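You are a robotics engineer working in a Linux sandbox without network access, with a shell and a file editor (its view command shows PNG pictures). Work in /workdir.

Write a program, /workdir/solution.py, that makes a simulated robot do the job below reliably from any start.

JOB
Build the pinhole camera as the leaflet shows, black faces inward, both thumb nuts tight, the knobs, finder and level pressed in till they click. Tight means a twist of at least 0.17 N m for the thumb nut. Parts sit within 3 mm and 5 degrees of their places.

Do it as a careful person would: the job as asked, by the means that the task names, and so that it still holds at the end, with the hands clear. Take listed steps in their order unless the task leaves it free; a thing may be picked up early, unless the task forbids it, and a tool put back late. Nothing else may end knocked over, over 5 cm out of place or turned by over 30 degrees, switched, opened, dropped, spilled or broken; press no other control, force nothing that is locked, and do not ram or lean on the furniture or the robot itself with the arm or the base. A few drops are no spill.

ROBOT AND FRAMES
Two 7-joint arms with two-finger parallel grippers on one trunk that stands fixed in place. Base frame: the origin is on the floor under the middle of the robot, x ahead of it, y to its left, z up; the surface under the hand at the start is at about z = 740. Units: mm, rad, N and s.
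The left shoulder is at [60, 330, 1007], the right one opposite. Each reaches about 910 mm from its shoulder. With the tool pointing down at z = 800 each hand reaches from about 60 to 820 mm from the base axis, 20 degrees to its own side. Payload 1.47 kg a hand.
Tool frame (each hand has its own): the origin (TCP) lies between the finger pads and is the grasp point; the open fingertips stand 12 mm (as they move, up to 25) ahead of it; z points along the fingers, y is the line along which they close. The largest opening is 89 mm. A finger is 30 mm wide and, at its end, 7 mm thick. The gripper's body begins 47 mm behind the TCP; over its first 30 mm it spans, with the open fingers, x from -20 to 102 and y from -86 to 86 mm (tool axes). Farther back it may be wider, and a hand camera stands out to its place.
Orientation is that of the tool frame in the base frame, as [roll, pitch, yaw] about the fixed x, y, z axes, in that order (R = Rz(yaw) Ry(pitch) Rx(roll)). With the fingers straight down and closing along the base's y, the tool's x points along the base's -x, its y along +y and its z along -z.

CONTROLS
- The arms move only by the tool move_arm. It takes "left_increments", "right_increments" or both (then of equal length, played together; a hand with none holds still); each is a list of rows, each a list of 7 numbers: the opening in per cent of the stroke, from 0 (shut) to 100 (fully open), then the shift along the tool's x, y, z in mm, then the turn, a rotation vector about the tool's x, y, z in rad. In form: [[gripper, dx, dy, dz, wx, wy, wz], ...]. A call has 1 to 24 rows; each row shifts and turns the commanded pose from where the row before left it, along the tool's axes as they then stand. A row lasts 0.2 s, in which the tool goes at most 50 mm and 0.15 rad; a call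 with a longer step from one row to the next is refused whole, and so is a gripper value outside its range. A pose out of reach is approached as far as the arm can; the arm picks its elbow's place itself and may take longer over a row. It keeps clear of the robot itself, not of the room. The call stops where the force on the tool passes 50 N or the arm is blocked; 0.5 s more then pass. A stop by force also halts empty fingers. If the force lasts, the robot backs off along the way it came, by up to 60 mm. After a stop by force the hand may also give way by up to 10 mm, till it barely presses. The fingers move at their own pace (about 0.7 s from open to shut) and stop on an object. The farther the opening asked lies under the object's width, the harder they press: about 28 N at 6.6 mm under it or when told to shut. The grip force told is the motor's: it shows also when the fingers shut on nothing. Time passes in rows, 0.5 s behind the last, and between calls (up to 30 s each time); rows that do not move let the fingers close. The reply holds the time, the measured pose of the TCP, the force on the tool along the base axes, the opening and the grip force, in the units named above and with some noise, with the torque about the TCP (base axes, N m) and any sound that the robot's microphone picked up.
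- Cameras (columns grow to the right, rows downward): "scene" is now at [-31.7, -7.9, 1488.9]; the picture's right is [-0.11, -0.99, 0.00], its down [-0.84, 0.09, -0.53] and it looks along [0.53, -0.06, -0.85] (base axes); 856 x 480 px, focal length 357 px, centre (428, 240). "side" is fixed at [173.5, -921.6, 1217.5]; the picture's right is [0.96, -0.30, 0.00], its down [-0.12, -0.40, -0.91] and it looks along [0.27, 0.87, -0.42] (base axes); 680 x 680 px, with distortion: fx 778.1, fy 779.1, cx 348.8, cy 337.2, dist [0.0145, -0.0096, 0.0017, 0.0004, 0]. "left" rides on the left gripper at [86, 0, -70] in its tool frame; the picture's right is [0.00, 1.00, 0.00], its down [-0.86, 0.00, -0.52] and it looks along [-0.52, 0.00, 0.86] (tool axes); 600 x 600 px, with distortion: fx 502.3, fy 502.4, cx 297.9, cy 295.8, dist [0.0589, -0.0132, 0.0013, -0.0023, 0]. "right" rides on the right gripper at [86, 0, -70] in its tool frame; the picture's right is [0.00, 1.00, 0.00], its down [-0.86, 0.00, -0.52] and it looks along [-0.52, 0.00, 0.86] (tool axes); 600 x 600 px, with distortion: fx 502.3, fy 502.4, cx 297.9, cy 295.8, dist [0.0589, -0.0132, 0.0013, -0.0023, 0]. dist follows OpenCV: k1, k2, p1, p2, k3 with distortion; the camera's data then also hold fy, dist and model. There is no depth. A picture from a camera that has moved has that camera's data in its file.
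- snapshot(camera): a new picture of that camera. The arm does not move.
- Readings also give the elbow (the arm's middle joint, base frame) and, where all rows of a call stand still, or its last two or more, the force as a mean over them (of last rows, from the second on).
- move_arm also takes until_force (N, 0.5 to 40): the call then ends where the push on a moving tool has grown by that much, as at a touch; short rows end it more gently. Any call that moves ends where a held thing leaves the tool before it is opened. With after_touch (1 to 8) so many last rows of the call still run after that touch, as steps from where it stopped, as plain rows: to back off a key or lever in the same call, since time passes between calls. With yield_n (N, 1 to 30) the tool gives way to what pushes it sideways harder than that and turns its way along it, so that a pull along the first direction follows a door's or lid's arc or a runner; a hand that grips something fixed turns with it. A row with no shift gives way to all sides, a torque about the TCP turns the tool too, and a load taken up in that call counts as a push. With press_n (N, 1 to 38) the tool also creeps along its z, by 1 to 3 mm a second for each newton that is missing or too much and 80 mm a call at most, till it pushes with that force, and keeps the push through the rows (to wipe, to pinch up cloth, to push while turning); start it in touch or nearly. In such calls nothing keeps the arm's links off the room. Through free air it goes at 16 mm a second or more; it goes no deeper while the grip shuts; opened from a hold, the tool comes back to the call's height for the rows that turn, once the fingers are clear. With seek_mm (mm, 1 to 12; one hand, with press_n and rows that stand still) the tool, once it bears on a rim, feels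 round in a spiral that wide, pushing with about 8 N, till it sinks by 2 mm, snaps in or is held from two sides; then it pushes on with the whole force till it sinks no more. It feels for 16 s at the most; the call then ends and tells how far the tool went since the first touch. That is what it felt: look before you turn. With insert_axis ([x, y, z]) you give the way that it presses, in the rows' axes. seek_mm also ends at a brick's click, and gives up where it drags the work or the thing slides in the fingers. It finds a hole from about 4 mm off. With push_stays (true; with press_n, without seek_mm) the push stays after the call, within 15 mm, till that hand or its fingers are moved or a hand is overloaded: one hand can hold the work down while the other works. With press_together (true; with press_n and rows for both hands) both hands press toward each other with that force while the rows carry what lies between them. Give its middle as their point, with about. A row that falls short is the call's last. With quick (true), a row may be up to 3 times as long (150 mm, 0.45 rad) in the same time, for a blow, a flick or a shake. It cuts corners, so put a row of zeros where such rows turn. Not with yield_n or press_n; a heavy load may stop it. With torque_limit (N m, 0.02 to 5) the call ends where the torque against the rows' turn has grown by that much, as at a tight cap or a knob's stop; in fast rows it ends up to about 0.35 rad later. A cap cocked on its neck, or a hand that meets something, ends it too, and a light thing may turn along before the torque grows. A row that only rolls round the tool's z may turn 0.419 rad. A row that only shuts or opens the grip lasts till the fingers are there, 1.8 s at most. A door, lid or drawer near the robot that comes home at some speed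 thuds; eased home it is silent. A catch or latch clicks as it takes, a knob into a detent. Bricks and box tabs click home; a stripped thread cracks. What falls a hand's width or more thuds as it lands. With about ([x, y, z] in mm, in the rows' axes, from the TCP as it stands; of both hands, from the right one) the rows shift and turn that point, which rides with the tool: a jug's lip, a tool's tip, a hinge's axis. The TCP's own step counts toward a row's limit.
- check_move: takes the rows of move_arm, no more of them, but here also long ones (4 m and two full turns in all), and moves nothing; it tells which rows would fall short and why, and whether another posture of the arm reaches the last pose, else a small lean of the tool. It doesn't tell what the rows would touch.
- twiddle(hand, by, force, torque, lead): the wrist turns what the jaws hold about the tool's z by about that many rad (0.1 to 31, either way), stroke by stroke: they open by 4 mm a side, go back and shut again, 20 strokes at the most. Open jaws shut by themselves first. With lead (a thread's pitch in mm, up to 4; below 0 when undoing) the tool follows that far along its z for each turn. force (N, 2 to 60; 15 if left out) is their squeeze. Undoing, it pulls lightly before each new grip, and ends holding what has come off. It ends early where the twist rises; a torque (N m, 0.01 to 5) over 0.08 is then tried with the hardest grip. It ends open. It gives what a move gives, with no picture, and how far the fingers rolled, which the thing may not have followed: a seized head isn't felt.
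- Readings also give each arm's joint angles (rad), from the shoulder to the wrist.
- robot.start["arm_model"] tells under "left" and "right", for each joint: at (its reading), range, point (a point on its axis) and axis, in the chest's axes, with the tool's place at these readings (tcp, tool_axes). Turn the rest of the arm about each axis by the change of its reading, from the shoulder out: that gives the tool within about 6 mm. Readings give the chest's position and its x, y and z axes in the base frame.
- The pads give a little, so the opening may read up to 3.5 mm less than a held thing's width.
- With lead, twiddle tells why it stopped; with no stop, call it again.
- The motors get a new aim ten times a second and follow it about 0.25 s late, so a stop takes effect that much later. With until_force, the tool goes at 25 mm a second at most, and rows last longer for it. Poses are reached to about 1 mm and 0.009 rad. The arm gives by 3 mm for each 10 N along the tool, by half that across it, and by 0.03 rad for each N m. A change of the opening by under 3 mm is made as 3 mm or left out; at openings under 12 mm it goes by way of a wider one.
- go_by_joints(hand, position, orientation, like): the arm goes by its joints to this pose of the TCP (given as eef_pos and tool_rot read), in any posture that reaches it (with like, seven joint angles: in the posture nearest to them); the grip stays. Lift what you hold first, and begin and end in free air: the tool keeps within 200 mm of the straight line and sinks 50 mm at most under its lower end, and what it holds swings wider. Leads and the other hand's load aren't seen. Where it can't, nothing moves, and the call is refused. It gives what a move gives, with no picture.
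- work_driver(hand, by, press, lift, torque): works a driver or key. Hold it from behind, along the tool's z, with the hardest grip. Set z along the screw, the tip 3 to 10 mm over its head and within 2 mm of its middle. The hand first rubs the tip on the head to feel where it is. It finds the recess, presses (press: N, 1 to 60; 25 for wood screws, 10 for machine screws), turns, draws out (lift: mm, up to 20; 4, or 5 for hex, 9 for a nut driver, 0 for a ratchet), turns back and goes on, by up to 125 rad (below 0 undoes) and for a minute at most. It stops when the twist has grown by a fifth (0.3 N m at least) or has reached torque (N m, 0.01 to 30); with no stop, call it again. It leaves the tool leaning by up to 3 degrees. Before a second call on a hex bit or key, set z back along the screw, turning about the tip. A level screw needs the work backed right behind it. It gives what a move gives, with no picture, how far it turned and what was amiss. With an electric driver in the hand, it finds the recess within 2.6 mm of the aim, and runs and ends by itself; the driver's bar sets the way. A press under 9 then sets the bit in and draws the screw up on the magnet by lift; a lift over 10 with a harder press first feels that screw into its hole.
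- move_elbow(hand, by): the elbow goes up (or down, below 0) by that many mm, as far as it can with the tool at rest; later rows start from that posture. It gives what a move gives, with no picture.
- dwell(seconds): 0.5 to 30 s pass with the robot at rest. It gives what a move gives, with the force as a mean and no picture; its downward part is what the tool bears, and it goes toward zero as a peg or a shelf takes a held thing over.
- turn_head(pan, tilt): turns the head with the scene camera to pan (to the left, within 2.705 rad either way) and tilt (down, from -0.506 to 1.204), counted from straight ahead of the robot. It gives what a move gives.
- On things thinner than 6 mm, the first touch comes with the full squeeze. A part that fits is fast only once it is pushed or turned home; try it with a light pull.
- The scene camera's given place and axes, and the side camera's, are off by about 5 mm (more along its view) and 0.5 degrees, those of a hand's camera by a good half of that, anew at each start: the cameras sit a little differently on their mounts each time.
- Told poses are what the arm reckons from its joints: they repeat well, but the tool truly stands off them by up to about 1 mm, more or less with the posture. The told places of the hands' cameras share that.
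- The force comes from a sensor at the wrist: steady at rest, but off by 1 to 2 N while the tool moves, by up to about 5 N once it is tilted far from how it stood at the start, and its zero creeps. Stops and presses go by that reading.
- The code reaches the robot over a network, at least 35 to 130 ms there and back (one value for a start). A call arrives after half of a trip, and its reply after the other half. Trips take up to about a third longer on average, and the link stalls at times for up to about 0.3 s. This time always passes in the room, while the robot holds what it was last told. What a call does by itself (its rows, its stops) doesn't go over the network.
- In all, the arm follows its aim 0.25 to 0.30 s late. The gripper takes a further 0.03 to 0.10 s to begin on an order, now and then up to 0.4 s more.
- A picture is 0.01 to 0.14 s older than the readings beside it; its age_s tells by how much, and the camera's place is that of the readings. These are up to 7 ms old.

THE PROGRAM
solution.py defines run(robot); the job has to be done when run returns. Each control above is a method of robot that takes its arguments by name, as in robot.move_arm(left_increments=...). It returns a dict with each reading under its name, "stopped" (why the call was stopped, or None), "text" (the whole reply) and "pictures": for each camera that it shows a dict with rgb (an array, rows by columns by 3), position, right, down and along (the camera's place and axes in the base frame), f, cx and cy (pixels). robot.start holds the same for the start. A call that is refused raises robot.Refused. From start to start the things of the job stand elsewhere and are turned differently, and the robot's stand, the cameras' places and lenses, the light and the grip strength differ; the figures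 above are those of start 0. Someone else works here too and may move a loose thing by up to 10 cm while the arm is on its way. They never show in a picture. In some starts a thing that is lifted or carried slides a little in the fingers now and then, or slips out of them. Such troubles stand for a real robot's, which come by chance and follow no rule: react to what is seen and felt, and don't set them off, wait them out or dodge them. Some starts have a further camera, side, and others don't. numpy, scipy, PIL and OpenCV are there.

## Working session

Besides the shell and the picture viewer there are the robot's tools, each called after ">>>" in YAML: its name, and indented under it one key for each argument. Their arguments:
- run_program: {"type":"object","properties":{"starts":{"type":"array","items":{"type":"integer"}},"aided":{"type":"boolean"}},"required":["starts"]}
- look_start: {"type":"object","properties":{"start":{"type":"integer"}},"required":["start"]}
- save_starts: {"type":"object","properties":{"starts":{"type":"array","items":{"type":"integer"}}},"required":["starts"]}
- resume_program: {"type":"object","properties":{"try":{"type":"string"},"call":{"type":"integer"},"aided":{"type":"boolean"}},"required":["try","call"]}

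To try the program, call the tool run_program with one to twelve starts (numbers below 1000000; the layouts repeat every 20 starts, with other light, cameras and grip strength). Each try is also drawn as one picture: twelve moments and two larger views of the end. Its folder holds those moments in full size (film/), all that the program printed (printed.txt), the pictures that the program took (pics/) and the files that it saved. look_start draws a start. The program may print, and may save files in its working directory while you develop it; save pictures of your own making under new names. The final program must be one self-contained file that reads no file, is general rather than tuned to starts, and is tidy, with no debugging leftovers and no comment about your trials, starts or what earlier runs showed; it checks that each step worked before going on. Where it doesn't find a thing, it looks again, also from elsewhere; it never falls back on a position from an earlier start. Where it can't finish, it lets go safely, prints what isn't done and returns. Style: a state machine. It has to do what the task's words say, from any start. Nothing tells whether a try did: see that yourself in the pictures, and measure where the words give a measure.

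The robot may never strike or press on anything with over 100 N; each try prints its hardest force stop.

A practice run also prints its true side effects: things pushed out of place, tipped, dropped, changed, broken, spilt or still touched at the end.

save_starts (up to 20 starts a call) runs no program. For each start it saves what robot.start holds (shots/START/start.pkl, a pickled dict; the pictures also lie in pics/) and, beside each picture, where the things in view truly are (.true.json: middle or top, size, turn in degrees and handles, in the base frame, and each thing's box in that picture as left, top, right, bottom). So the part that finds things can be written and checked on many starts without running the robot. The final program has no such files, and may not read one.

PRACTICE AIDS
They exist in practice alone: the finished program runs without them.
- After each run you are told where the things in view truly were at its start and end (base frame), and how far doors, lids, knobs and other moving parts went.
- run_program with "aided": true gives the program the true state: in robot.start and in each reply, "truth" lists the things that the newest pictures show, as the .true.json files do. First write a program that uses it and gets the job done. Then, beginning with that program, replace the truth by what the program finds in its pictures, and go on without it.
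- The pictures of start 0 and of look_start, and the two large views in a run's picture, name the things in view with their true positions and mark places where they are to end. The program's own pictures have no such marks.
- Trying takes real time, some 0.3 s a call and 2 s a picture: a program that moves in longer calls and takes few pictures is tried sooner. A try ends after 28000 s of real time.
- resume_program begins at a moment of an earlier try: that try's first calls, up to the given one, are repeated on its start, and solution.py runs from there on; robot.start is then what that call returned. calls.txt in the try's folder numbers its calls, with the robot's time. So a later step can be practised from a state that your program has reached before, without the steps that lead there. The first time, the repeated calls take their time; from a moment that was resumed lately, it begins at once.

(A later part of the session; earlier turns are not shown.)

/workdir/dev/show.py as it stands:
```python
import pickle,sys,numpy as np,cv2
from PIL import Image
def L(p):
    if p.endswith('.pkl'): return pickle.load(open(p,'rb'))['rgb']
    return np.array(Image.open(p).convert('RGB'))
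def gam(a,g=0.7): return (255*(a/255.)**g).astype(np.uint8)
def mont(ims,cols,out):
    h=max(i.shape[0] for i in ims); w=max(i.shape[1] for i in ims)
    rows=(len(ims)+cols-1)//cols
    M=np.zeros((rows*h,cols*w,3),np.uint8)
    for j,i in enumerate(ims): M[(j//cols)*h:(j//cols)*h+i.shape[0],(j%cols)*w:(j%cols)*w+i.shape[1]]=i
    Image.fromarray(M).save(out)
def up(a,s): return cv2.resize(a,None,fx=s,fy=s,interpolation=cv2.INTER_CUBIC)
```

>>> run_program:
  starts: [0,1]
  aided: true

```text
start 0: the program crashed; ended at 52 s after 39 calls; force stops 0; side effects: none; picture: runs/004_start0/film.png
truly, at the start (base frame, mm): camera base middle [430.0, -100.0, 790.0], turned -90.0 degrees; end block middle [330.0, -160.0, 775.0], turned 109.0 degrees; light baffle middle [441.0, 315.0, 778.0], turned -13.0 degrees; film roller middle [356.0, -448.0, 790.0], turned -91.0 degrees; end block middle [587.0, -80.0, 775.0], turned 77.0 degrees; light baffle middle [424.0, 237.0, 778.0], turned -13.0 degrees; film roller middle [354.0, -508.0, 790.0], turned -91.0 degrees; film roll middle [256.0, 193.0, 772.0], turned -66.0 degrees; empty spool middle [399.0, 130.0, 794.0], turned -103.0 degrees; front panel middle [509.0, 254.0, 779.0], turned -103.0 degrees; window panel middle [583.0, 237.0, 779.0], turned -103.0 degrees; pinhole plate middle [476.0, 112.0, 778.0], turned -103.0 degrees; sliding shutter middle [549.0, 96.0, 792.0], turned -103.0 degrees; top plate middle [498.0, -416.0, 772.0], turned -91.0 degrees; thumb nut middle [501.0, 12.0, 747.0], turned -26.0 degrees; thumb nut middle [351.0, -80.0, 747.0], turned 151.0 degrees
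truly, at the end (base frame, mm): camera base middle [430.0, -100.0, 790.0], turned -90.0 degrees; end block middle [330.0, -160.0, 775.0], turned 109.0 degrees; light baffle middle [441.0, 315.0, 778.0], turned -13.0 degrees; film roller middle [356.0, -448.0, 790.0], turned -91.0 degrees; end block middle [587.0, -80.0, 775.0], turned 77.0 degrees; light baffle middle [424.0, 237.0, 778.0], turned -13.0 degrees; film roller middle [354.0, -508.0, 790.0], turned -91.0 degrees; film roll middle [256.0, 193.0, 772.0], turned -66.0 degrees; empty spool middle [399.0, 130.0, 794.0], turned -103.0 degrees; front panel middle [509.0, 254.0, 779.0], turned -103.0 degrees; window panel middle [583.0, 237.0, 779.0], turned -103.0 degrees; pinhole plate middle [476.0, 112.0, 778.0], turned -103.0 degrees; sliding shutter middle [549.0, 96.0, 792.0], turned -103.0 degrees; top plate middle [498.0, -416.0, 772.0], turned -91.0 degrees; thumb nut middle [501.0, 12.0, 747.0], turned -26.0 degrees; thumb nut middle [351.0, -80.0, 747.0], turned 151.0 degrees
0, -80.0, 775.0], 'size': [20.0, 66.0, 70.0], 'yaw': 77.0, 'tilt': 0, 'foot_top_z': [740.0, 810.0]}, {'name': 'light baffle', 'centre': [424.0, 237.0, 778.0], 'size': [8.0, 29.0, 68.0], 'yaw': -13.0, 'tilt': 0, 'foot_top_z': [744.0, 812.0]}, {'name': 'film roller', 'centre': [354.0, -508.0, 790.0], 'size': [10.0, 10.0, 64.0], 'yaw': -91.0, 'tilt': 0, 'foot_top_z': [758.0, 822.0]}, {'name': 'film roll', 'centre': [256.0, 193.0, 772.0], 'size': [25.0, 25.0, 65.0], 'yaw': -66.0, 'tilt': 0, 'foot_top_z': [740.0, 805.0]}, {'name': 'empty spool', 'centre': [399.0, 130.0, 794.0], 'size': [25.0, 25.0, 65.0], 'yaw': -103.0, 'tilt': 0, 'foot_top_z': [762.0, 827.0]}, {'name': 'front panel', 'centre': [509.0, 254.0, 779.0], 'size': [149.0,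 18.0, 70.0], 'yaw': -103.0, 'tilt': 0, 'foot_top_z': [744.0, 813.0]}, {'name': 'window panel', 'centre': [583.0, 237.0, 779.0], 'size': [149.0, 6.0, 70.0], 'yaw': -103.0, 'tilt': 0, 'foot_top_z': [744.0, 813.0]}, {'name': 'pinhole plate', 'centre': [476.0, 112.0, 778.0], 'size': [30.0, 3.0, 69.0], 'yaw': -103.0, 'tilt': 1, 'foot_top_z': [744.0, 813.0]}, {'name': 'sliding shutter', 'centre': [549.0, 96.0, 792.0], 'size': [30.0, 8.0, 96.0], 'yaw': -103.0, 'tilt': 2, 'foot_top_z': [744.0, 840.0]}, {'name': 'top plate', 'centre': [498.0, -416.0, 772.0], 'size': [180.0, 56.0, 8.0], 'yaw': -91.0, 'tilt': 0, 'foot_top_z': [768.0, 776.0]}, {'name': 'thumb nut', 'centre': [501.0, 12.0, 747.0], 'size': [25.0, 25.0, 14.0], 'yaw': -26.0, 'tilt': 0, 'foot_top_z': [740.0, 754.0]}, {'name': 'thumb nut', 'centre': [351.0, -80.0, 747.0], 'size': [25.0, 25.0, 14.0], 'yaw': 151.0, 'tilt': 0, 'foot_top_z': [740.0, 754.0]}]
right go [ 299.9 -194.4  834.9] err [0.8 0.4 0.6] [-0.005 -0.005 -0.006] t 48.0 real 3.50 J [0.063, -0.358, 0.592, 2.747, 0.026, 0.869, -0.801] F [-0.2, 0.0, -0.1] gap 88.8
right go [ 480 -100 1020] err [ 1.  -0.4 -1.6] [0.004 0.01  0.005] t 51.2 real 3.24 J [0.208, 0.012, 0.29, 1.878, 0.005, 1.26, -2.651] F [0.1, 0.5, -0.2] gap 88.8
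Traceback (most recent call last):
  File "solution.py", line 85, in run
    d=x.snap('right','g%d'%g); print(g,d['read']['right_finger_gap'],d['read']['right_gripper_force'],d['read']['time'])
                                       ~~~~~~~~~^^^^^^^^^^^^^^^^^^^^
KeyError: 'right_finger_gap'

start 1: the program ran to its end; ended at 11 s after 9 calls; force stops 0; side effects: none; picture: runs/004_start1/film.png
truly, at the start (base frame, mm): camera base middle [464.0, 74.0, 790.0], turned 88.0 degrees; end block middle [281.0, 109.0, 775.0], turned 99.0 degrees; light baffle middle [438.0, 445.0, 778.0], turned -2.0 degrees; film roller middle [380.0, -210.0, 790.0], turned -90.0 degrees; end block middle [278.0, -223.0, 775.0], turned 6.0 degrees; light baffle middle [435.0, 365.0, 778.0], turned -2.0 degrees; film roller middle [380.0, -270.0, 790.0], turned -90.0 degrees; film roll middle [351.0, 39.0, 772.0], turned -140.0 degrees; empty spool middle [431.0, 255.0, 794.0], turned -92.0 degrees; front panel middle [303.0, 314.0, 749.0], turned 96.0 degrees; window panel middle [591.0, 395.0, 779.0], turned -92.0 degrees; pinhole plate middle [511.0, 252.0, 778.0], turned -92.0 degrees; sliding shutter middle [585.0, 250.0, 792.0], turned -92.0 degrees; top plate middle [522.0, -175.0, 772.0], turned -90.0 degrees; thumb nut middle [481.0, -316.0, 747.0], turned 118.0 degrees; thumb nut middle [261.0, -130.0, 747.0], turned -52.0 degrees
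truly, at the end (base frame, mm): camera base middle [464.0, 74.0, 790.0], turned 88.0 degrees; end block middle [281.0, 109.0, 775.0], turned 99.0 degrees; light baffle middle [438.0, 445.0, 778.0], turned -2.0 degrees; film roller middle [380.0, -210.0, 790.0], turned -90.0 degrees; end block middle [278.0, -223.0, 775.0], turned 6.0 degrees; light baffle middle [435.0, 365.0, 778.0], turned -2.0 degrees; film roller middle [380.0, -270.0, 790.0], turned -90.0 degrees; film roll middle [351.0, 39.0, 772.0], turned -140.0 degrees; empty spool middle [431.0, 255.0, 794.0], turned -92.0 degrees; front panel middle [303.0, 314.0, 749.0], turned 96.0 degrees; window panel middle [591.0, 395.0, 779.0], turned -92.0 degrees; pinhole plate middle [511.0, 252.0, 778.0], turned -92.0 degrees; sliding shutter middle [585.0, 250.0, 792.0], turned -92.0 degrees; top plate middle [522.0, -175.0, 772.0], turned -90.0 degrees; thumb nut middle [481.0, -316.0, 747.0], turned 118.0 degrees; thumb nut middle [261.0, -130.0, 747.0], turned -52.0 degrees
 {'name': 'light baffle', 'centre': [438.0, 445.0, 778.0], 'size': [8.0, 29.0, 68.0], 'yaw': -2.0, 'tilt': 0, 'foot_top_z': [744.0, 812.0]}, {'name': 'film roller', 'centre': [380.0, -210.0, 790.0], 'size': [10.0, 10.0, 64.0], 'yaw': -90.0, 'tilt': 0, 'foot_top_z': [758.0, 822.0]}, {'name': 'end block', 'centre': [278.0, -223.0, 775.0], 'size': [20.0, 66.0, 70.0], 'yaw': 6.0, 'tilt': 0, 'foot_top_z': [740.0, 810.0]}, {'name': 'light baffle', 'centre': [435.0, 365.0, 778.0], 'size': [8.0, 29.0, 68.0], 'yaw': -2.0, 'tilt': 0, 'foot_top_z': [744.0, 812.0]}, {'name': 'film roller', 'centre': [380.0, -270.0, 790.0], 'size': [10.0, 10.0, 64.0], 'yaw': -90.0, 'tilt': 0, 'foot_top_z': [758.0, 822.0]}, {'name': 'film roll', 'centre': [351.0, 39.0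, 772.0], 'size': [25.0, 25.0, 65.0], 'yaw': -140.0, 'tilt': 0, 'foot_top_z': [740.0, 805.0]}, {'name': 'empty spool', 'centre': [431.0, 255.0, 794.0], 'size': [25.0, 25.0, 65.0], 'yaw': -92.0, 'tilt': 0, 'foot_top_z': [762.0, 827.0]}, {'name': 'front panel', 'centre': [303.0, 314.0, 749.0], 'size': [149.0, 18.0, 70.0], 'yaw': 96.0, 'tilt': 90, 'foot_top_z': [740.0, 758.0]}, {'name': 'window panel', 'centre': [591.0, 395.0, 779.0], 'size': [149.0, 6.0, 70.0], 'yaw': -92.0, 'tilt': 0, 'foot_top_z': [744.0, 813.0]}, {'name': 'pinhole plate', 'centre': [511.0, 252.0, 778.0], 'size': [30.0, 3.0, 69.0], 'yaw': -92.0, 'tilt': 1, 'foot_top_z': [744.0, 813.0]}, {'name': 'sliding shutter', 'centre': [585.0, 250.0, 792.0], 'size': [30.0, 8.0, 96.0], 'yaw': -92.0, 'tilt': 2, 'foot_top_z': [744.0, 840.0]}, {'name': 'top plate', 'centre': [522.0, -175.0, 772.0], 'size': [180.0, 56.0, 8.0], 'yaw': -90.0, 'tilt': 0, 'foot_top_z': [768.0, 776.0]}, {'name': 'thumb nut', 'centre': [481.0, -316.0, 747.0], 'size': [25.0, 25.0, 14.0], 'yaw': 118.0, 'tilt': 0, 'foot_top_z': [740.0, 754.0]}, {'name': 'thumb nut', 'centre': [261.0, -130.0, 747.0], 'size': [25.0, 25.0, 14.0], 'yaw': -52.0, 'tilt': 0, 'foot_top_z': [740.0, 754.0]}]
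left go [336.8 317.6 846.8] err [0.3 0.6 0.4] [0.005 0.007 0.001] t 4.8 real 1.09 J [1.531, -0.412, -1.494, 2.423, -0.3, 1.299, -2.721] F [0.0, 0.1, 0.1] gap 88.8
left go [310.5 242.2 859.4] err [-1.2 -0.7 -1.1] [ 0.002 -0.003  0.001] t 8.1 real 2.48 J [0.881, -0.408, -0.346, 2.737, -0.452, 1.054, -0.611] F [0.2, 0.2, 0.2] gap 88.8
left go [384.5 314.  852.6] err [ 1.4  0.2 -0.1] [-0.001 -0.001  0.001] t 11.0 real 2.19 J [0.592, 0.033, -0.557, 2.335, 0.033, 1.196, 0.014] F [0.1, 0.3, 0.6] gap 88.8
wall 1798354686.5468726
```

```bash
cd /workdir; ls runs; cut -c1-400 runs/004_start0/printed.txt; cut -c1-300 runs/*_start1/printed.txt
```

```text
002_start1
003_start0
004_start0
004_start1
wall 1798354670.9232755
<class 'list'> [{'name': 'camera base', 'centre': [430.0, -100.0, 790.0], 'size': [180.0, 80.0, 101.0], 'yaw': -90.0, 'tilt': 0, 'foot_top_z': [740.0, 841.0]}, {'name': 'end block', 'centre': [330.0, -160.0, 775.0], 'size': [20.0, 66.0, 70.0], 'yaw': 109.0, 'tilt': 0, 'foot_top_z': [740.0, 810.0]}, {'name': 'light
left go [ 380  400 1118] err [-0.5 -0.3  0.5] [-0.004  0.    -0.002] t 2.1 real 1.82 J [0.728, -0.665, -0.616, 2.049, -0.363, 1.655, -2.955] F [0.1, -1.0, 0.1] gap 88.8
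right go [ 376.7 -100.   941.2] err [0.3 0.2 1.1] [-0.004 -0.001 -0.001] t 3.7 real 1.34 J [1.059, -0.25, -0.408, 2.354, -0.117, 1.023, -2.416] F [-0.5, 0.4, 0.2] gap 88.8
right go [392.3 -62.3 941.2] err [-0.2  0.2 -1. ] [ 0.005  0.    -0.002] t 5.7 real 1.48 J [0.998, -0.119, -0.314, 2.248, -0.035, 1.005, -1.648] F [-0.3, 0.2, -0.4] gap 88.8
right go [430.  -46.7 941.2] err [-0.1  0.   0.8] [-0.002  0.004  0.002] t 7.6 real 1.72 J [0.942, 0.016, -0.293, 2.098, 0.01, 1.031, -0.927] F [-0.2, -0.2, -0.1] gap 88.8
right go [467.7 -62.3 941.2] err [ 0.7 -0.3  0.1] [-0.003 -0.002  0.002] t 9.5 real 1.53 J [0.895, 0.089, -0.323, 2.018, 0.03, 1.038, -0.229] F [-0.1, 0.2, -0.2] gap 88.8
right go [ 483.3 -100.   941.2] err [-0.6 -0.1  0. ] [ 0.004 -0.006 -0.004] t 11.4 real 1.48 J [0.859, 0.061, -0.367, 2.051, 0.024, 1.025, 0.483] F [-0.5, 0.4, -0.3] gap 88.8
right go [ 467.7 -137.7  941.2] err [0.  0.5 0. ] [-0.001  0.005  0.   ] t 13.3 real 1.66 J [0.822, -0.033, -0.375, 2.152, -0.016, 1.023, 1.239] F [0.0, 0.0, -0.1] gap 88.8
right go [ 430.  -153.3  941.2] err [ 0.2 -0.  -0.1] [ 0.003 -0.006  0.002] t 15.2 real 1.52 J [0.759, -0.178, -0.3, 2.304, -0.065, 1.005, 2.066] F [-0.1, 0.5, 0.0] gap 88.8
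right go [ 408.1 -100.   958.2] err [-0.2  0.4 -0.5] [-0.003  0.005  0.003] t 18.3 real 2.35 J [0.92, -0.389, -0.227, 2.562, -0.604, 0.691, 1.11] F [0.0, 1.0, -0.4] gap 88.8
right go [ 430.  -121.9  958.2] err [-0.2 -0.5 -0.1] [ 0.    -0.003 -0.001] t 21.4 real 2.51 J [1.644, -0.745, -1.192, 2.412, -0.382, 0.841, -0.86] F [-0.2, 0.7, -0.1] gap 88.8
right go [ 451.9 -100.   958.2] err [ 0.5 -0.3  0. ] [ 0.003  0.007 -0.001] t 24.5 real 2.88 J [2.543, -0.969, -1.597, 1.632, -0.574, 1.758, -2.107] F [0.1, -0.6, -0.6] gap 88.8
right go [ 327.2 -100.   915.1] err [-0.4  0.2 -0.8] [-0.002 -0.006 -0.004] t 26.5 real 1.54 J [1.902, -0.871, -0.951, 2.656, -1.093, 1.194, -1.522] F [0.4, 0.4, -0.3] gap 88.8
right go [430.   14.2 905.6] err [0.4 0.2 0.2] [-0.001  0.001  0.004] t 30.0 real 3.60 J [1.47, 0.538, -0.749, 1.648, 0.056, 1.377, -0.848] F [-0.2, -0.4, -0.1] gap 88.8
right go [528.9 -42.9 905.6] err [-0.8  0.7  0. ] [-0.003 -0.001  0.003] t 32.3 real 1.88 J [1.007, 0.852, -0.796, 1.159, 0.476, 1.754, -0.251] F [-0.2, -0.5, -0.4] gap 88.8
right go [ 450 -200 1000] err [ 0.  -1.2 -0.2] [ 0.004  0.004 -0.004] t 36.9 real 3.89 J [1.267, -0.34, -0.846, 2.166, -0.265, 1.218, -2.595] F [0.1, 0.6, -0.4] gap 88.8
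right go [ 569.9 -318.   840.6] err [-0.2 -0.6 -0. ] [ 0.002  0.002 -0.004] t 39.3 real 3.60 J [-0.159, 0.302, 0.19, 2.049, -0.075, 0.803, -3.063] F [0.1, 0.3, -0.3] gap 88.8
[{'name': 'camera base', 'centre': [430.0, -100.0, 790.0], 'size': [180.0, 80.0, 101.0], 'yaw': -90.0, 'tilt': 0, 'foot_top_z': [740.0, 841.0]}, {'name': 'end block', 'centre': [330.0, -160.0, 775.0], 'size': [20.0, 66.0, 70.0], 'yaw': 109.0, 'tilt': 0, 'foot_top_z': [740.0, 810.0]}, {'name': 'light baffle', 'centre': [441.0, 315.0, 778.0], 'size': [8.0, 29.0, 68.0], 'yaw': -13.0, 'tilt': 0, 'foot
right go [ 557.7 -275.8  827.7] err [ 0.5 -0.4  0.6] [-0.005 -0.007  0.005] t 41.7 real 2.45 J [0.274, 0.255, -0.051, 2.204, -0.668, 0.658, -1.34] F [0.0, 0.3, -0.1] gap 88.8
right go [ 323.8 -228.   836.5] err [-0.8  1.2  0.8] [0.003 0.002 0.002] t 44.5 real 2.38 J [0.18, -0.052, 0.099, 2.491, 0.141, 1.15, -2.953] F [-0.4, -0.1, 0.2] gap 88.8
[{'name': 'camera base', 'centre': [430.0, -100.0, 790.0], 'size': [180.0, 80.0, 101.0], 'yaw': -90.0, 'tilt': 0, 'foot_top_z': [740.0, 841.0]}, {'name': 'end block', 'centre': [330.0, -160.0, 775.0], 'size': [20.0, 66.0, 70.0], 'yaw': 109.0, 'tilt': 0, 'foot_top_z': [740.0, 810.0]}, {'name': 'light baffle', 'centre': [441.0, 315.0, 778.0], 'size': [8.0, 29.0, 68.0], 'yaw': -13.0, 'tilt': 0, 'foot
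right go [ 299.9 -194.4  834.9] err [0.8 0.4 0.6] [-0.005 -0.005 -0.006] t 48.0 real 3.50 J [0.063, -0.358, 0.592, 2.747, 0.026, 0.869, -0.801] F [-0.2, 0.0, -0.1] gap 88.8
right go [ 480 -100 1020] err [ 1.  -0.4 -1.6] [0.004 0.01  0.005] t 51.2 real 3.24 J [0.208, 0.012, 0.29, 1.878, 0.005, 1.26, -2.651] F [0.1, 0.5, -0.2] gap 88.8
Traceback (most recent call last):
  File "solution.py", line 85, in run
    d=x.snap('right','g%d'%g); print(g,d['read']['right_finger_gap'],d['read']['right_gripper_force'],d['read']['time'])
                                       ~~~~~~~~~^^^^^^^^^^^^^^^^^^^^
KeyError: 'right_finger_gap'
wall 1798354671.8661544
<class 'list'> [{'name': 'camera base', 'centre': [464.0, 74.0, 790.0], 'size': [180.0, 80.0, 101.0], 'yaw': 88.0, 'tilt': 0, 'foot_top_z': [740.0, 841.0]}, {'name': 'end block', 'centre': [281.0, 109.0, 775.0], 'size': [20.0, 66.0, 70.0], 'yaw': 99.0, 'tilt': 0, 'foot_top_z': [740.0, 810.0]}, {'nam
right go [ 400 -400 1100] err [-1.3 -0.9  0. ] [0.004 0.    0.002] t 1.9 real 2.24 J [1.096, -0.82, -0.81, 2.04, -0.562, 1.712, -2.756] F [0.2, 0.2, 0.1] gap 88.8
left go [284.9 314.  909. ] err [0.  0.4 0.6] [-0.002 -0.001 -0.   ] t 3.5 real 1.40 J [0.948, -0.932, -0.791, 2.717, -0.527, 1.412, -2.534] F [-0.6, 0.2, 0.3] gap 88.8
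[{'name': 'camera base', 'centre': [464.0, 74.0, 790.0], 'size': [180.0, 80.0, 101.0], 'yaw': 88.0, 'tilt': 0, 'foot_top_z': [740.0, 841.0]}, {'name': 'end block', 'centre': [281.0, 109.0, 775.0], 'size': [20.0, 66.0, 70.0], 'yaw': 99.0, 'tilt': 0, 'foot_top_z': [740.0, 810.0]}, {'name': 'light baff
left go [336.8 317.6 846.8] err [0.3 0.6 0.4] [0.005 0.007 0.001] t 4.8 real 1.09 J [1.531, -0.412, -1.494, 2.423, -0.3, 1.299, -2.721] F [0.0, 0.1, 0.1] gap 88.8
left go [310.5 242.2 859.4] err [-1.2 -0.7 -1.1] [ 0.002 -0.003  0.001] t 8.1 real 2.48 J [0.881, -0.408, -0.346, 2.737, -0.452, 1.054, -0.611] F [0.2, 0.2, 0.2] gap 88.8
left go [384.5 314.  852.6] err [ 1.4  0.2 -0.1] [-0.001 -0.001  0.001] t 11.0 real 2.19 J [0.592, 0.033, -0.557, 2.335, 0.033, 1.196, 0.014] F [0.1, 0.3, 0.6] gap 88.8
wall 1798354686.5468726
```

```bash
cd /workdir/dev; python3 - <<'E'
from show import *
d='../runs/004_start0/'
print(pickle.load(open(d+'lev0.pkl','rb'))['read'].keys(), pickle.load(open(d+'lev0.pkl','rb'))['read']['text'])
mont([up(gam(L(d+f'{n}.pkl')[230:370,230:370]),4) for n in ('lev0','lev1','fin0','fin1')],2,'../v/a.png')
d='../runs/004_start1/'
mont([gam(L(d+f'fp{i}.pkl')[100:480],0.55) for i in range(4)],2,'../v/b.png')
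E
```

```text
dict_keys(['stopped', 'text', 'taken', 'truth']) taken
```

View /workdir/v/a.png

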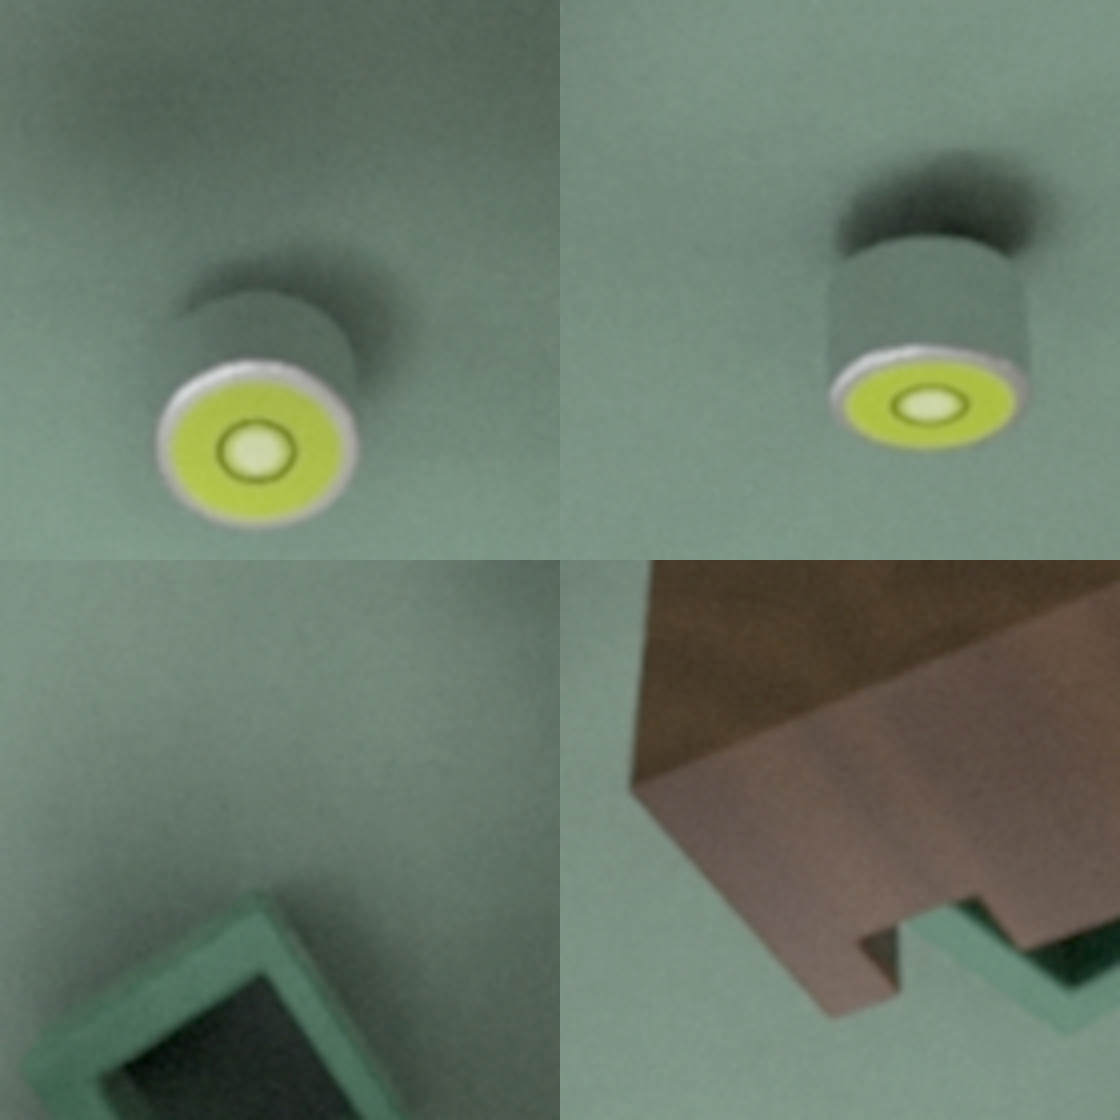

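View /workdir/v/b.png

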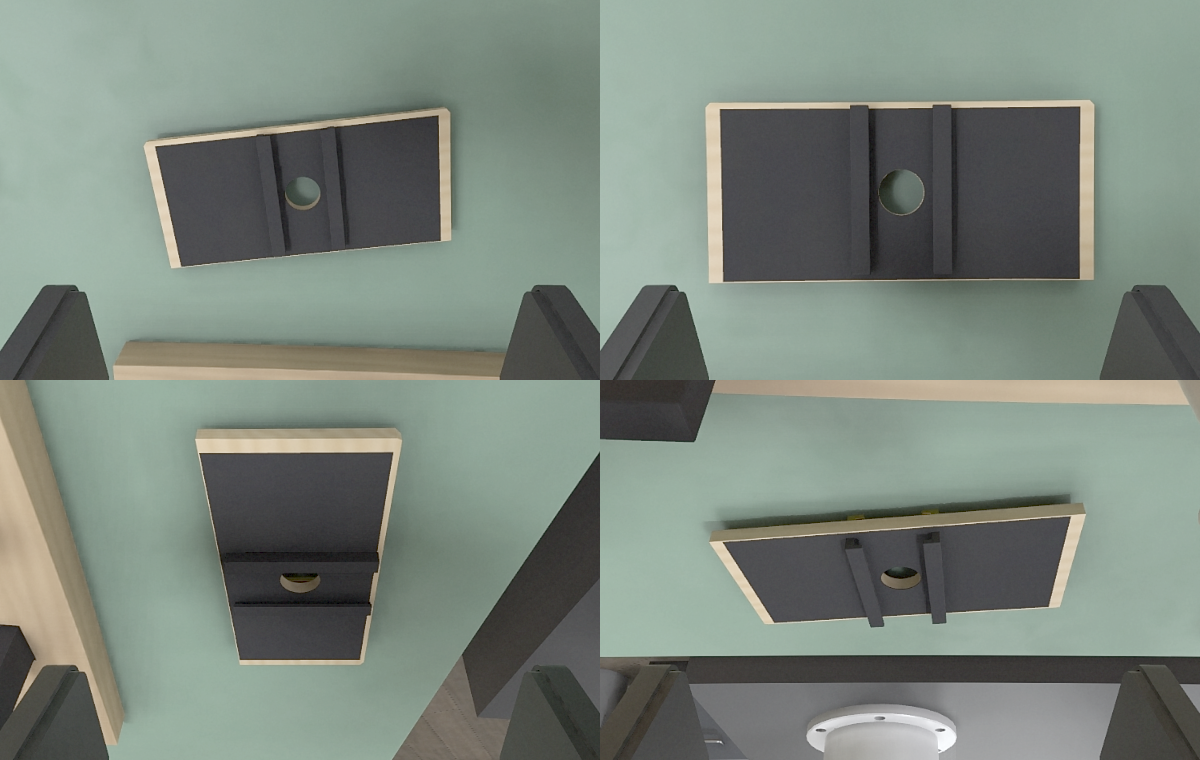

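```bash
cd /workdir/dev && cat > p00_head.py <<'E'
"""Builds the pinhole camera kit with two arms.

Parts are found by fitting their solid models to the edges in the hand cameras' pictures. Each
part is measured again in the fingers, set on its place under force control and checked. A
state machine walks through the leaflet's steps. Units: mm, rad, N; poses are 4 x 4 matrices.
"""
import itertools
import math

import cv2
import numpy as np
from scipy.spatial.transform import Rotation

cv2.setNumThreads(1)

TABLE = 740.0
HANDS = ("left", "right")
UP = np.array([0.0, 0.0, 1.0])


E
cat > p01_geom.py <<'E'
# ---------------------------------------------------------------- geometry

def rot(vector):
    return cv2.Rodrigues(np.asarray(vector, float))[0]


def rotvec(matrix):
    return Rotation.from_matrix(matrix[:3, :3]).as_rotvec()


def pose(position=(0, 0, 0), rotation=None):
    T = np.eye(4)
    T[:3, 3] = position
    if rotation is not None:
        T[:3, :3] = rotation
    return T


def shift(x=0.0, y=0.0, z=0.0):
    return pose((x, y, z))


def turn(x=0.0, y=0.0, z=0.0):
    return pose(rotation=rot((x, y, z)))


def inv(T):
    return pose(-T[:3, :3].T @ T[:3, 3], T[:3, :3].T)


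def apply(T, points):
    return np.asarray(points, float) @ T[:3, :3].T + T[:3, 3]


def unit(v):
    return v / (np.linalg.norm(v, axis=-1, keepdims=True) + 1e-12)


def norm(v):
    return float(np.linalg.norm(v))


def yaw_of(T):
    return math.atan2(T[1, 0], T[0, 0])


def wrap(angle):
    return (angle + math.pi) % (2 * math.pi) - math.pi


def angle_between(a, b):
    return math.acos(max(-1.0, min(1.0, float(unit(a) @ unit(b)))))


def apart(A, B):
    """Distance and angle between two poses."""
    return norm(A[:3, 3] - B[:3, 3]), norm(rotvec(A[:3, :3].T @ B[:3, :3]))


def cross(a, b):
    return np.stack([a[..., 1] * b[..., 2] - a[..., 2] * b[..., 1],
                     a[..., 2] * b[..., 0] - a[..., 0] * b[..., 2],
                     a[..., 0] * b[..., 1] - a[..., 1] * b[..., 0]], -1)


E
cat > p02_shape.py <<'E'
# ---------------------------------------------------------------- solid models

def box(x, y, z, paint):
    """A box by its ranges; a single number is a width about zero."""
    spans = [(-v / 2, v / 2) if np.isscalar(v) else sorted(v) for v in (x, y, z)]
    return ("box", np.array(spans, float).T, paint)


def cyl(diameter, z, paint, at=(0.0, 0.0)):
    """A cylinder along z."""
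    return ("cyl", np.array([at[0], at[1], diameter / 2, z[0], z[1]], float), paint)


def segment(a, b, step):
    a, b = np.asarray(a, float), np.asarray(b, float)
    n = max(1, int(round(norm(b - a) / step)))
    t = (np.arange(n) + 0.5) / n
    return a + t[:, None] * (b - a), np.tile(unit(b - a), (n, 1))


def circle(centre, radius, step, axis=2):
    n = max(10, int(round(2 * math.pi * radius / step)))
    a = np.arange(n) * 2 * math.pi / n
    e = np.eye(3)
    u, v = e[(axis + 1) % 3], e[(axis + 2) % 3]
    c, s = np.cos(a)[:, None], np.sin(a)[:, None]
    return np.asarray(centre, float) + radius * (c * u + s * v), c * v - s * u


class Shape:
    """A union of boxes and cylinders, with sample points on the edges that a camera sees.

    discs are holes or spots (centre, diameter, axis, paint); lines are further edges.
    """

    def __init__(self, solids, discs=(), lines=(), step=2.5):
        self.solids, self.discs, self.step = list(solids), list(discs), step
        self.boxes = np.array([s[1] for s in solids if s[0] == "box"]).reshape(-1, 2, 3)
        self.cyls = np.array([s[1] for s in solids if s[0] == "cyl"]).reshape(-1, 5)
        self.paints = np.array([PAINT[s[2]] for kind in ("box", "cyl")
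                                for s in solids if s[0] == kind])
        self.bounds = np.array(list(self.boxes) + [
            [[x - r, y - r, z0], [x + r, y + r, z1]] for x, y, r, z0, z1 in self.cyls])
        self.lo, self.hi = self.bounds[:, 0].min(0), self.bounds[:, 1].max(0)
        self.middle, self.radius = (self.lo + self.hi) / 2, norm(self.hi - self.lo) / 2
        edges = [self._real(*e) for e in self._solid_edges()]
        edges += [circle(c, d / 2, step * 0.6, axis) for c, d, axis, _ in discs]
        edges += [segment(a, b, step) for a, b in lines]
        self.points = np.vstack([e[0] for e in edges])
        self.tangents = np.vstack([e[1] for e in edges])

    def _solid_edges(self):
        e = np.eye(3)
        for k, span in enumerate(self.boxes):
            for a, i, j in itertools.product(range(3), (0, 1), (0, 1)):
                b, c = (a + 1) % 3, (a + 2) % 3
                if span[1, a] - span[0, a] > 1.2:
                    corner = span[i, b] * e[b] + span[j, c] * e[c]
                    P, D = segment(corner + span[0, a] * e[a], corner + span[1, a] * e[a],
                                   self.step)
                    yield P, D, (2 * i - 1) * e[b], (2 * j - 1) * e[c], self.paints[k]
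        for k, (x, y, r, z0, z1) in enumerate(self.cyls):
            for z, way in ((z0, -UP), (z1, UP)):
                P, D = circle((x, y, z), r, self.step * 0.8)
                yield P, D, way, cross(D, UP), self.paints[len(self.boxes) + k]

    def _real(self, P, D, n1, n2, paint):
        """Drops the samples that are buried or lie on a flat seam between like colours."""
        outer, side1, side2 = (self.paint_at(P + 0.08 * d) for d in (n1 + n2, n1 - n2, n2 - n1))
        seam = (outer < 0) & ((side1 == paint) | (side2 == paint))
        buried = (side1 >= 0) & (side2 >= 0)
        return P[~seam & ~buried], D[~seam & ~buried]

    def paint_at(self, P):
        """The paint of the solid that holds each point, or -1."""
        Q = P[:, None]
        inside = [((Q > self.boxes[:, 0]) & (Q < self.boxes[:, 1])).all(2),
                  (((Q[..., :2] - self.cyls[:, :2]) ** 2).sum(2) < self.cyls[:, 2] ** 2)
                  & (Q[..., 2] > self.cyls[:, 3]) & (Q[..., 2] < self.cyls[:, 4])]
        inside = np.hstack(inside)
        return np.where(inside.any(1), self.paints[inside.argmax(1)], -1)

    def edges(self, eye):
        """Edge points and their tangents, with the cylinders' outlines as seen from eye."""
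        points, tangents = [self.points], [self.tangents]
        for x, y, r, z0, z1 in self.cyls:
            dx, dy = eye[0] - x, eye[1] - y
            far = math.hypot(dx, dy)
            if far > 1.5 * r and z1 - z0 > 2:
                for side in (-1, 1):
                    a = math.atan2(dy, dx) + side * math.acos(r / far)
                    px, py = x + r * math.cos(a), y + r * math.sin(a)
                    P, D = segment((px, py, z0), (px, py, z1), self.step)
                    points.append(P)
                    tangents.append(D)
        return np.vstack(points), np.vstack(tangents)

    def cast(self, eye, rays, grow=0.0):
        """Where the rays eye + t * ray first meet the shape: t (inf for none) and paint."""
        rays = np.where(np.abs(rays) < 1e-9, 1e-9, rays).astype(np.float32)
        over = 1 / rays
        hits = []
        if len(self.boxes):
            near, far = -np.inf, np.inf
            for a in range(3):
                t0 = (self.boxes[:, 0, a] - grow - eye[a]).astype(np.float32)[:, None] * over[:, a]
                t1 = (self.boxes[:, 1, a] + grow - eye[a]).astype(np.float32)[:, None] * over[:, a]
                near = np.maximum(near, np.minimum(t0, t1))
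                far = np.minimum(far, np.maximum(t0, t1))
            hits.append(np.where((near < far) & (far > 0), near, np.inf))
        if len(self.cyls):
            x, y, r, z0, z1 = (self.cyls - [eye[0], eye[1], -grow, eye[2] + grow,
                                            eye[2] - grow]).T[..., None].astype(np.float32)
            flat = rays[:, 0] ** 2 + rays[:, 1] ** 2
            mid = (x * rays[:, 0] + y * rays[:, 1]) / flat
            left = r * r - (x * rays[:, 1] - y * rays[:, 0]) ** 2 / flat
            half = np.sqrt(np.maximum(left, 0) / flat)
            t0, t1 = z0 * over[:, 2], z1 * over[:, 2]
            near = np.maximum(mid - half, np.minimum(t0, t1))
            far = np.minimum(mid + half, np.maximum(t0, t1))
            hits.append(np.where((left > 0) & (near < far) & (far > 0), near, np.inf))
        hits = np.vstack(hits)
        first = hits.argmin(0)
        return hits[first, np.arange(len(rays))], self.paints[first]

    def distance(self, P):
        """How far each point is from the shape; below zero inside it."""
        best = np.full(len(P), np.inf)
        for lo, hi in self.boxes:
            d = np.maximum(lo - P, P - hi)
            best = np.minimum(best, np.linalg.norm(np.maximum(d, 0), axis=1)
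                              + np.minimum(d.max(1), 0))
        for x, y, r, z0, z1 in self.cyls:
            a = np.hypot(P[:, 0] - x, P[:, 1] - y) - r
            b = np.maximum(z0 - P[:, 2], P[:, 2] - z1)
            best = np.minimum(best, np.hypot(np.maximum(a, 0), np.maximum(b, 0))
                              + np.minimum(np.maximum(a, b), 0))
        return best


E
cat > p04_view.py <<'E'
# ---------------------------------------------------------------- pictures and edge fitting

class View:
    """One picture with its camera's pose; blinds are (shape, pose) that hide things in it."""

    def __init__(self, picture, mount_error=None):
        self.rgb = np.asarray(picture["rgb"])
        axes = np.column_stack([picture["right"], picture["down"], picture["along"]])
        self.told = pose(picture["position"], Rotation.from_matrix(axes).as_matrix())
        self.T = self.told if mount_error is None else self.told @ mount_error
        self.focal = np.array([picture["f"], picture.get("fy", picture["f"])], float)
        self.centre = np.array([picture["cx"], picture["cy"]], float)
        self.dist = np.asarray(picture.get("dist", np.zeros(5)), float)
        self.size = np.array(self.rgb.shape[1::-1])
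        self.blinds = []
        self._tones = None

    @property
    def eye(self):
        return self.T[:3, 3]

    @property
    def tones(self):
        """The picture, smoothed a little and with its shadows lifted."""
        if self._tones is None:
            smooth = cv2.GaussianBlur(self.rgb.astype(np.float32), (0, 0), 0.7)
            self._tones = smooth * np.float32(110 / max(30.0, np.median(self.rgb[::8, ::8, 1])))
        return self._tones

    def _bend(self, x, y):
        k1, k2, p1, p2, k3 = self.dist
        r2 = np.minimum(x * x + y * y, 2.0)
        k = 1 + r2 * (k1 + r2 * (k2 + r2 * k3))
        return (x * k + 2 * p1 * x * y + p2 * (r2 + 2 * x * x),
                y * k + p1 * (r2 + 2 * y * y) + 2 * p2 * x * y)

    def project(self, P):
        C = (np.asarray(P, float) - self.eye) @ self.T[:3, :3]
        depth = np.maximum(C[..., 2], 1.0)
        return np.stack(self._bend(C[..., 0] / depth, C[..., 1] / depth), -1) * self.focal + self.centre

    def rays(self, pixels):
        goal = (np.asarray(pixels, float) - self.centre) / self.focal
        q = goal.copy()
        for _ in range(4):
            q += goal - np.stack(self._bend(q[..., 0], q[..., 1]), -1)
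        return np.concatenate([q, np.ones_like(q[..., :1])], -1) @ self.T[:3, :3].T

    def on_level(self, pixels, z):
        rays = self.rays(pixels)
        return self.eye + rays * ((z - self.eye[2]) / np.minimum(rays[..., 2], -1e-3))[..., None]

    def within(self, pixels, margin=4):
        return ((pixels >= margin) & (pixels < self.size - margin)).all(-1)

    def sees(self, P, solids=(), grow=0.0):
        """Which points lie in the picture with nothing of solids or the blinds before them."""
        seen = self.within(self.project(P))
        rays = P - self.eye
        reach = 1 - 0.5 / np.linalg.norm(rays, axis=1)
        for group, margin in ((solids, grow), (self.blinds, 0.0)):
            for shape, T in group:
                eye = (self.eye - T[:3, 3]) @ T[:3, :3]
                seen &= shape.cast(eye, rays @ T[:3, :3], margin - 0.03)[0] > reach
        return seen

    def outline(self, shape, T, others=()):
        """The visible edge samples of a shape at pose T: points and tangents in its frame."""
        P, D = shape.edges(apply(inv(T), self.eye))
        W = apply(T, P)
        seen = self.sees(W, [(shape, T)])
        seen[seen] = self.sees(W[seen], others, 0.4)
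        seen &= np.abs((unit(W - self.eye) * (D @ T[:3, :3].T)).sum(1)) < 0.985
        return P[seen], D[seen]

    def normals(self, W, D):
        """Pixels of world points and the unit normals there of edges that run along D."""
        pixels = self.project(W)
        along = unit(self.project(W + 0.2 * D) - pixels)
        return pixels, np.stack([-along[..., 1], along[..., 0]], -1)

    def steps(self, pixels, normals, reach):
        """Colour steps across each edge: the offsets and strengths of the four clearest."""
        s = np.arange(-reach - 2, reach + 3, dtype=np.float32)
        along = np.stack([normals[:, 1], -normals[:, 0]], -1)
        profile = 0
        for side in (-1.3, 0.0, 1.3):
            at = ((pixels + side * along)[:, None] + s[:, None] * normals[:, None]).astype(np.float32)
            profile = profile + cv2.remap(self.tones, at, None, cv2.INTER_CUBIC,
                                          borderMode=cv2.BORDER_REPLICATE) / 3
        slope = np.linalg.norm(profile[:, 2:] - profile[:, :-2], axis=2) / 2
        before, here, after = slope[:, :-2], slope[:, 1:-1], slope[:, 2:]
        peak = (here >= before) & (here > after)
        offset = s[2:-2] + 0.5 * (before - after) / np.minimum(before - 2 * here + after, -1e-6)
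        strength = np.where(peak, here * np.sqrt(130 / (profile[:, 2:-2].mean(2) + 20)), 0)
        best = np.argsort(-strength, 1)[:, :4]
        return np.take_along_axis(offset, best, 1), np.take_along_axis(strength, best, 1)


class Track:
    """A shape's edge samples in one view, with the steps found near them."""

    def __init__(self, view, shape, T, others, reach):
        self.view = view
        self.P, D = view.outline(shape, T, others)
        if len(self.P):
            self.pixels, self.normals = view.normals(apply(T, self.P), D @ T[:3, :3].T)
            self.offsets, self.strengths = view.steps(self.pixels, self.normals, reach)

    def match(self, T, width):
        """World points, misses in pixels, weights, and how a miss grows with a point's shift."""
        view, W = self.view, apply(T, self.P)
        moved = ((view.project(W) - self.pixels) * self.normals).sum(1)
        misses = moved[:, None] - self.offsets
        clear = np.clip((self.strengths - EDGE_NOISE) / (2 * EDGE_NOISE), 0, 1)
        clear = clear * np.sqrt(self.strengths / (self.strengths.max(1, keepdims=True) + 1e-6))
        weights = clear / (1 + (misses / width) ** 2) ** 2
        pick = (np.arange(len(W)), weights.argmax(1))
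        C = (W - view.eye) @ view.T[:3, :3]
        g = self.normals * view.focal / C[:, 2:]
        g = np.column_stack([g, -(g * C[:, :2]).sum(1) / C[:, 2]]) @ view.T[:3, :3].T
        return W, misses[pick], weights[pick], g


EDGE_NOISE = 2.2
COARSE, FINE = (12, 7, 4, 3), (5, 3)


def twist(step, frame, about):
    """The world motion for a step (shift, turn) along the axes of frame about a point."""
    R = rot(frame @ step[3:])
    return pose(about - R @ about + frame @ step[:3], R)


def fit(shape, T, views, freedom, frame=np.eye(3), about=None, others=(), reaches=FINE):
    """Fits a shape's pose to the edges in views.

    freedom holds the spreads allowed for shifts along and turns about the axes of frame.
    Returns the pose, the share of its edges that the pictures bear out, and their number.
    """
    about = apply(T, shape.middle) if about is None else about
    stiffness = 1 / np.maximum(np.asarray(freedom, float), 1e-6) ** 2
    start, total, tracks = T, np.zeros(6), []
    for reach in reaches:
        tracks = [t for t in (Track(v, shape, T, others, reach) for v in views) if len(t.P)]
        if not tracks:
            return start, 0.0, 0
        for width in (0.7 * reach, 0.45 * reach, 0.3 * reach):
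            H, b = np.diag(stiffness), stiffness * total
            for track in tracks:
                W, miss, weight, g = track.match(T, width)
                J = np.hstack([g @ frame, cross(W - about - frame @ total[:3], g) @ frame])
                weight = weight / (0.5 * width) ** 2 / 3
                H, b = H + (J.T * weight) @ J, b + J.T @ (weight * miss)
            total = total - np.linalg.solve(H, b)
            T = twist(total, frame, about) @ start
    weights = np.concatenate([t.match(T, 1.5)[2] for t in tracks])
    return T, float(weights.mean()), len(weights)


E
cat > paints.py <<'E'
PAINT = {name: i for i, name in enumerate(
    ("mat", "walnut", "pine", "black", "brass", "steel", "white", "red", "blue", "green", "lime", "grey"))}
E
cat > lib0.py <<'E'
import pickle, os
D=os.path.dirname(os.path.abspath(__file__))
for f in ('p00_head','p01_geom','paints','p02_shape','p04_view'):
    exec(compile(open(f'{D}/{f}.py').read(),f,'exec'))
from show import *
np.set_printoptions(precision=2,suppress=True,linewidth=160)
def LV(p,err=None): return View(pickle.load(open(p,'rb')),err)
def overlay(view,items,crop=None,s=3,g=0.7,others=(),pad=12):
    pts=[]
    for k,(sh,T) in enumerate(items):
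        P,Dd=view.outline(sh,T,[it for j,it in enumerate(items) if j!=k]+list(others))
        pts.append(view.project(apply(T,P)))
    if crop is None:
        a=np.vstack(pts); crop=(max(0,int(a[:,0].min())-pad),max(0,int(a[:,1].min())-pad),int(a[:,0].max())+pad,int(a[:,1].max())+pad)
    x0,y0,x1,y1=crop
    im=np.ascontiguousarray(up(gam(view.rgb[y0:y1,x0:x1],g),s))
    cols=[(255,0,0),(0,255,255),(255,255,0),(255,0,255),(0,255,0),(80,80,255)]
    for k,uv in enumerate(pts):
        for u,v in uv:
            cv2.circle(im,(int(((u-x0+.5)*s-.5)*16),int(((v-y0+.5)*s-.5)*16)),12,cols[k%6],-1,cv2.LINE_AA,4)
    return im
E
cat > m1.py <<'E'
from lib0 import *
d='../runs/004_start0/'
views=[LV(d+'b%02d.pkl'%i) for i in range(13)]
def plate(h=10,lx=136,ly=42):
    return Shape([box(180,80,(0,h),'walnut'),box(lx,ly,(h,h+0.1),'black')])
T0=pose((430,-100,740),rot((0,0,-math.pi/2)))
sh=plate()
for i,v in enumerate(views):
    T,q,n=fit(sh,T0,[v],[10,10,10,.02,.02,.05],reaches=(16,12,7,4,3))
    print(i,T[:3,3]-T0[:3,3],np.degrees(rotvec(T@inv(T0))),round(q,2),n)
    if i in(0,11): globals()['o%d'%i]=overlay(v,[(sh,T)],s=3)
mont([o0,o11],2,'../v/a.png')
E
python3 m1.py
```

```text
0 [-3.39 -0.43  9.4 ] [-0.28  1.09 -0.38] 0.69 572
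1 [-1.57  0.58  8.2 ] [ 0.22  0.23 -0.21] 0.67 608
2 [0.29 1.62 9.37] [ 0.89  0.44 -0.36] 0.65 532
3 [ 1.69 -0.23  7.08] [-0.17 -0.5  -0.3 ] 0.67 608
4 [2.9  0.38 8.19] [-0.17 -0.82 -0.18] 0.68 572
5 [ 1.31 -1.72  6.3 ] [-0.05 -0.07 -0.27] 0.66 608
6 [-0.31 -2.36  8.46] [-0.65  1.45 -0.39] 0.67 532
7 [-0.61 -0.68  9.5 ] [-0.75  0.47 -0.19] 0.67 492
8 [-0.   -1.4   8.78] [-0.4   0.64 -0.32] 0.65 492
9 [ 0.44 -0.74  9.13] [-0.94  0.67 -0.29] 0.63 492
10 [-6.5  -0.19  8.91] [-0.28  0.3  -0.67] 0.61 572
11 [0.26 4.89 7.01] [-0.05  0.54 -0.43] 0.65 532
12 [4.31 0.08 6.1 ] [-0.15 -0.27 -0.33] 0.64 608
```

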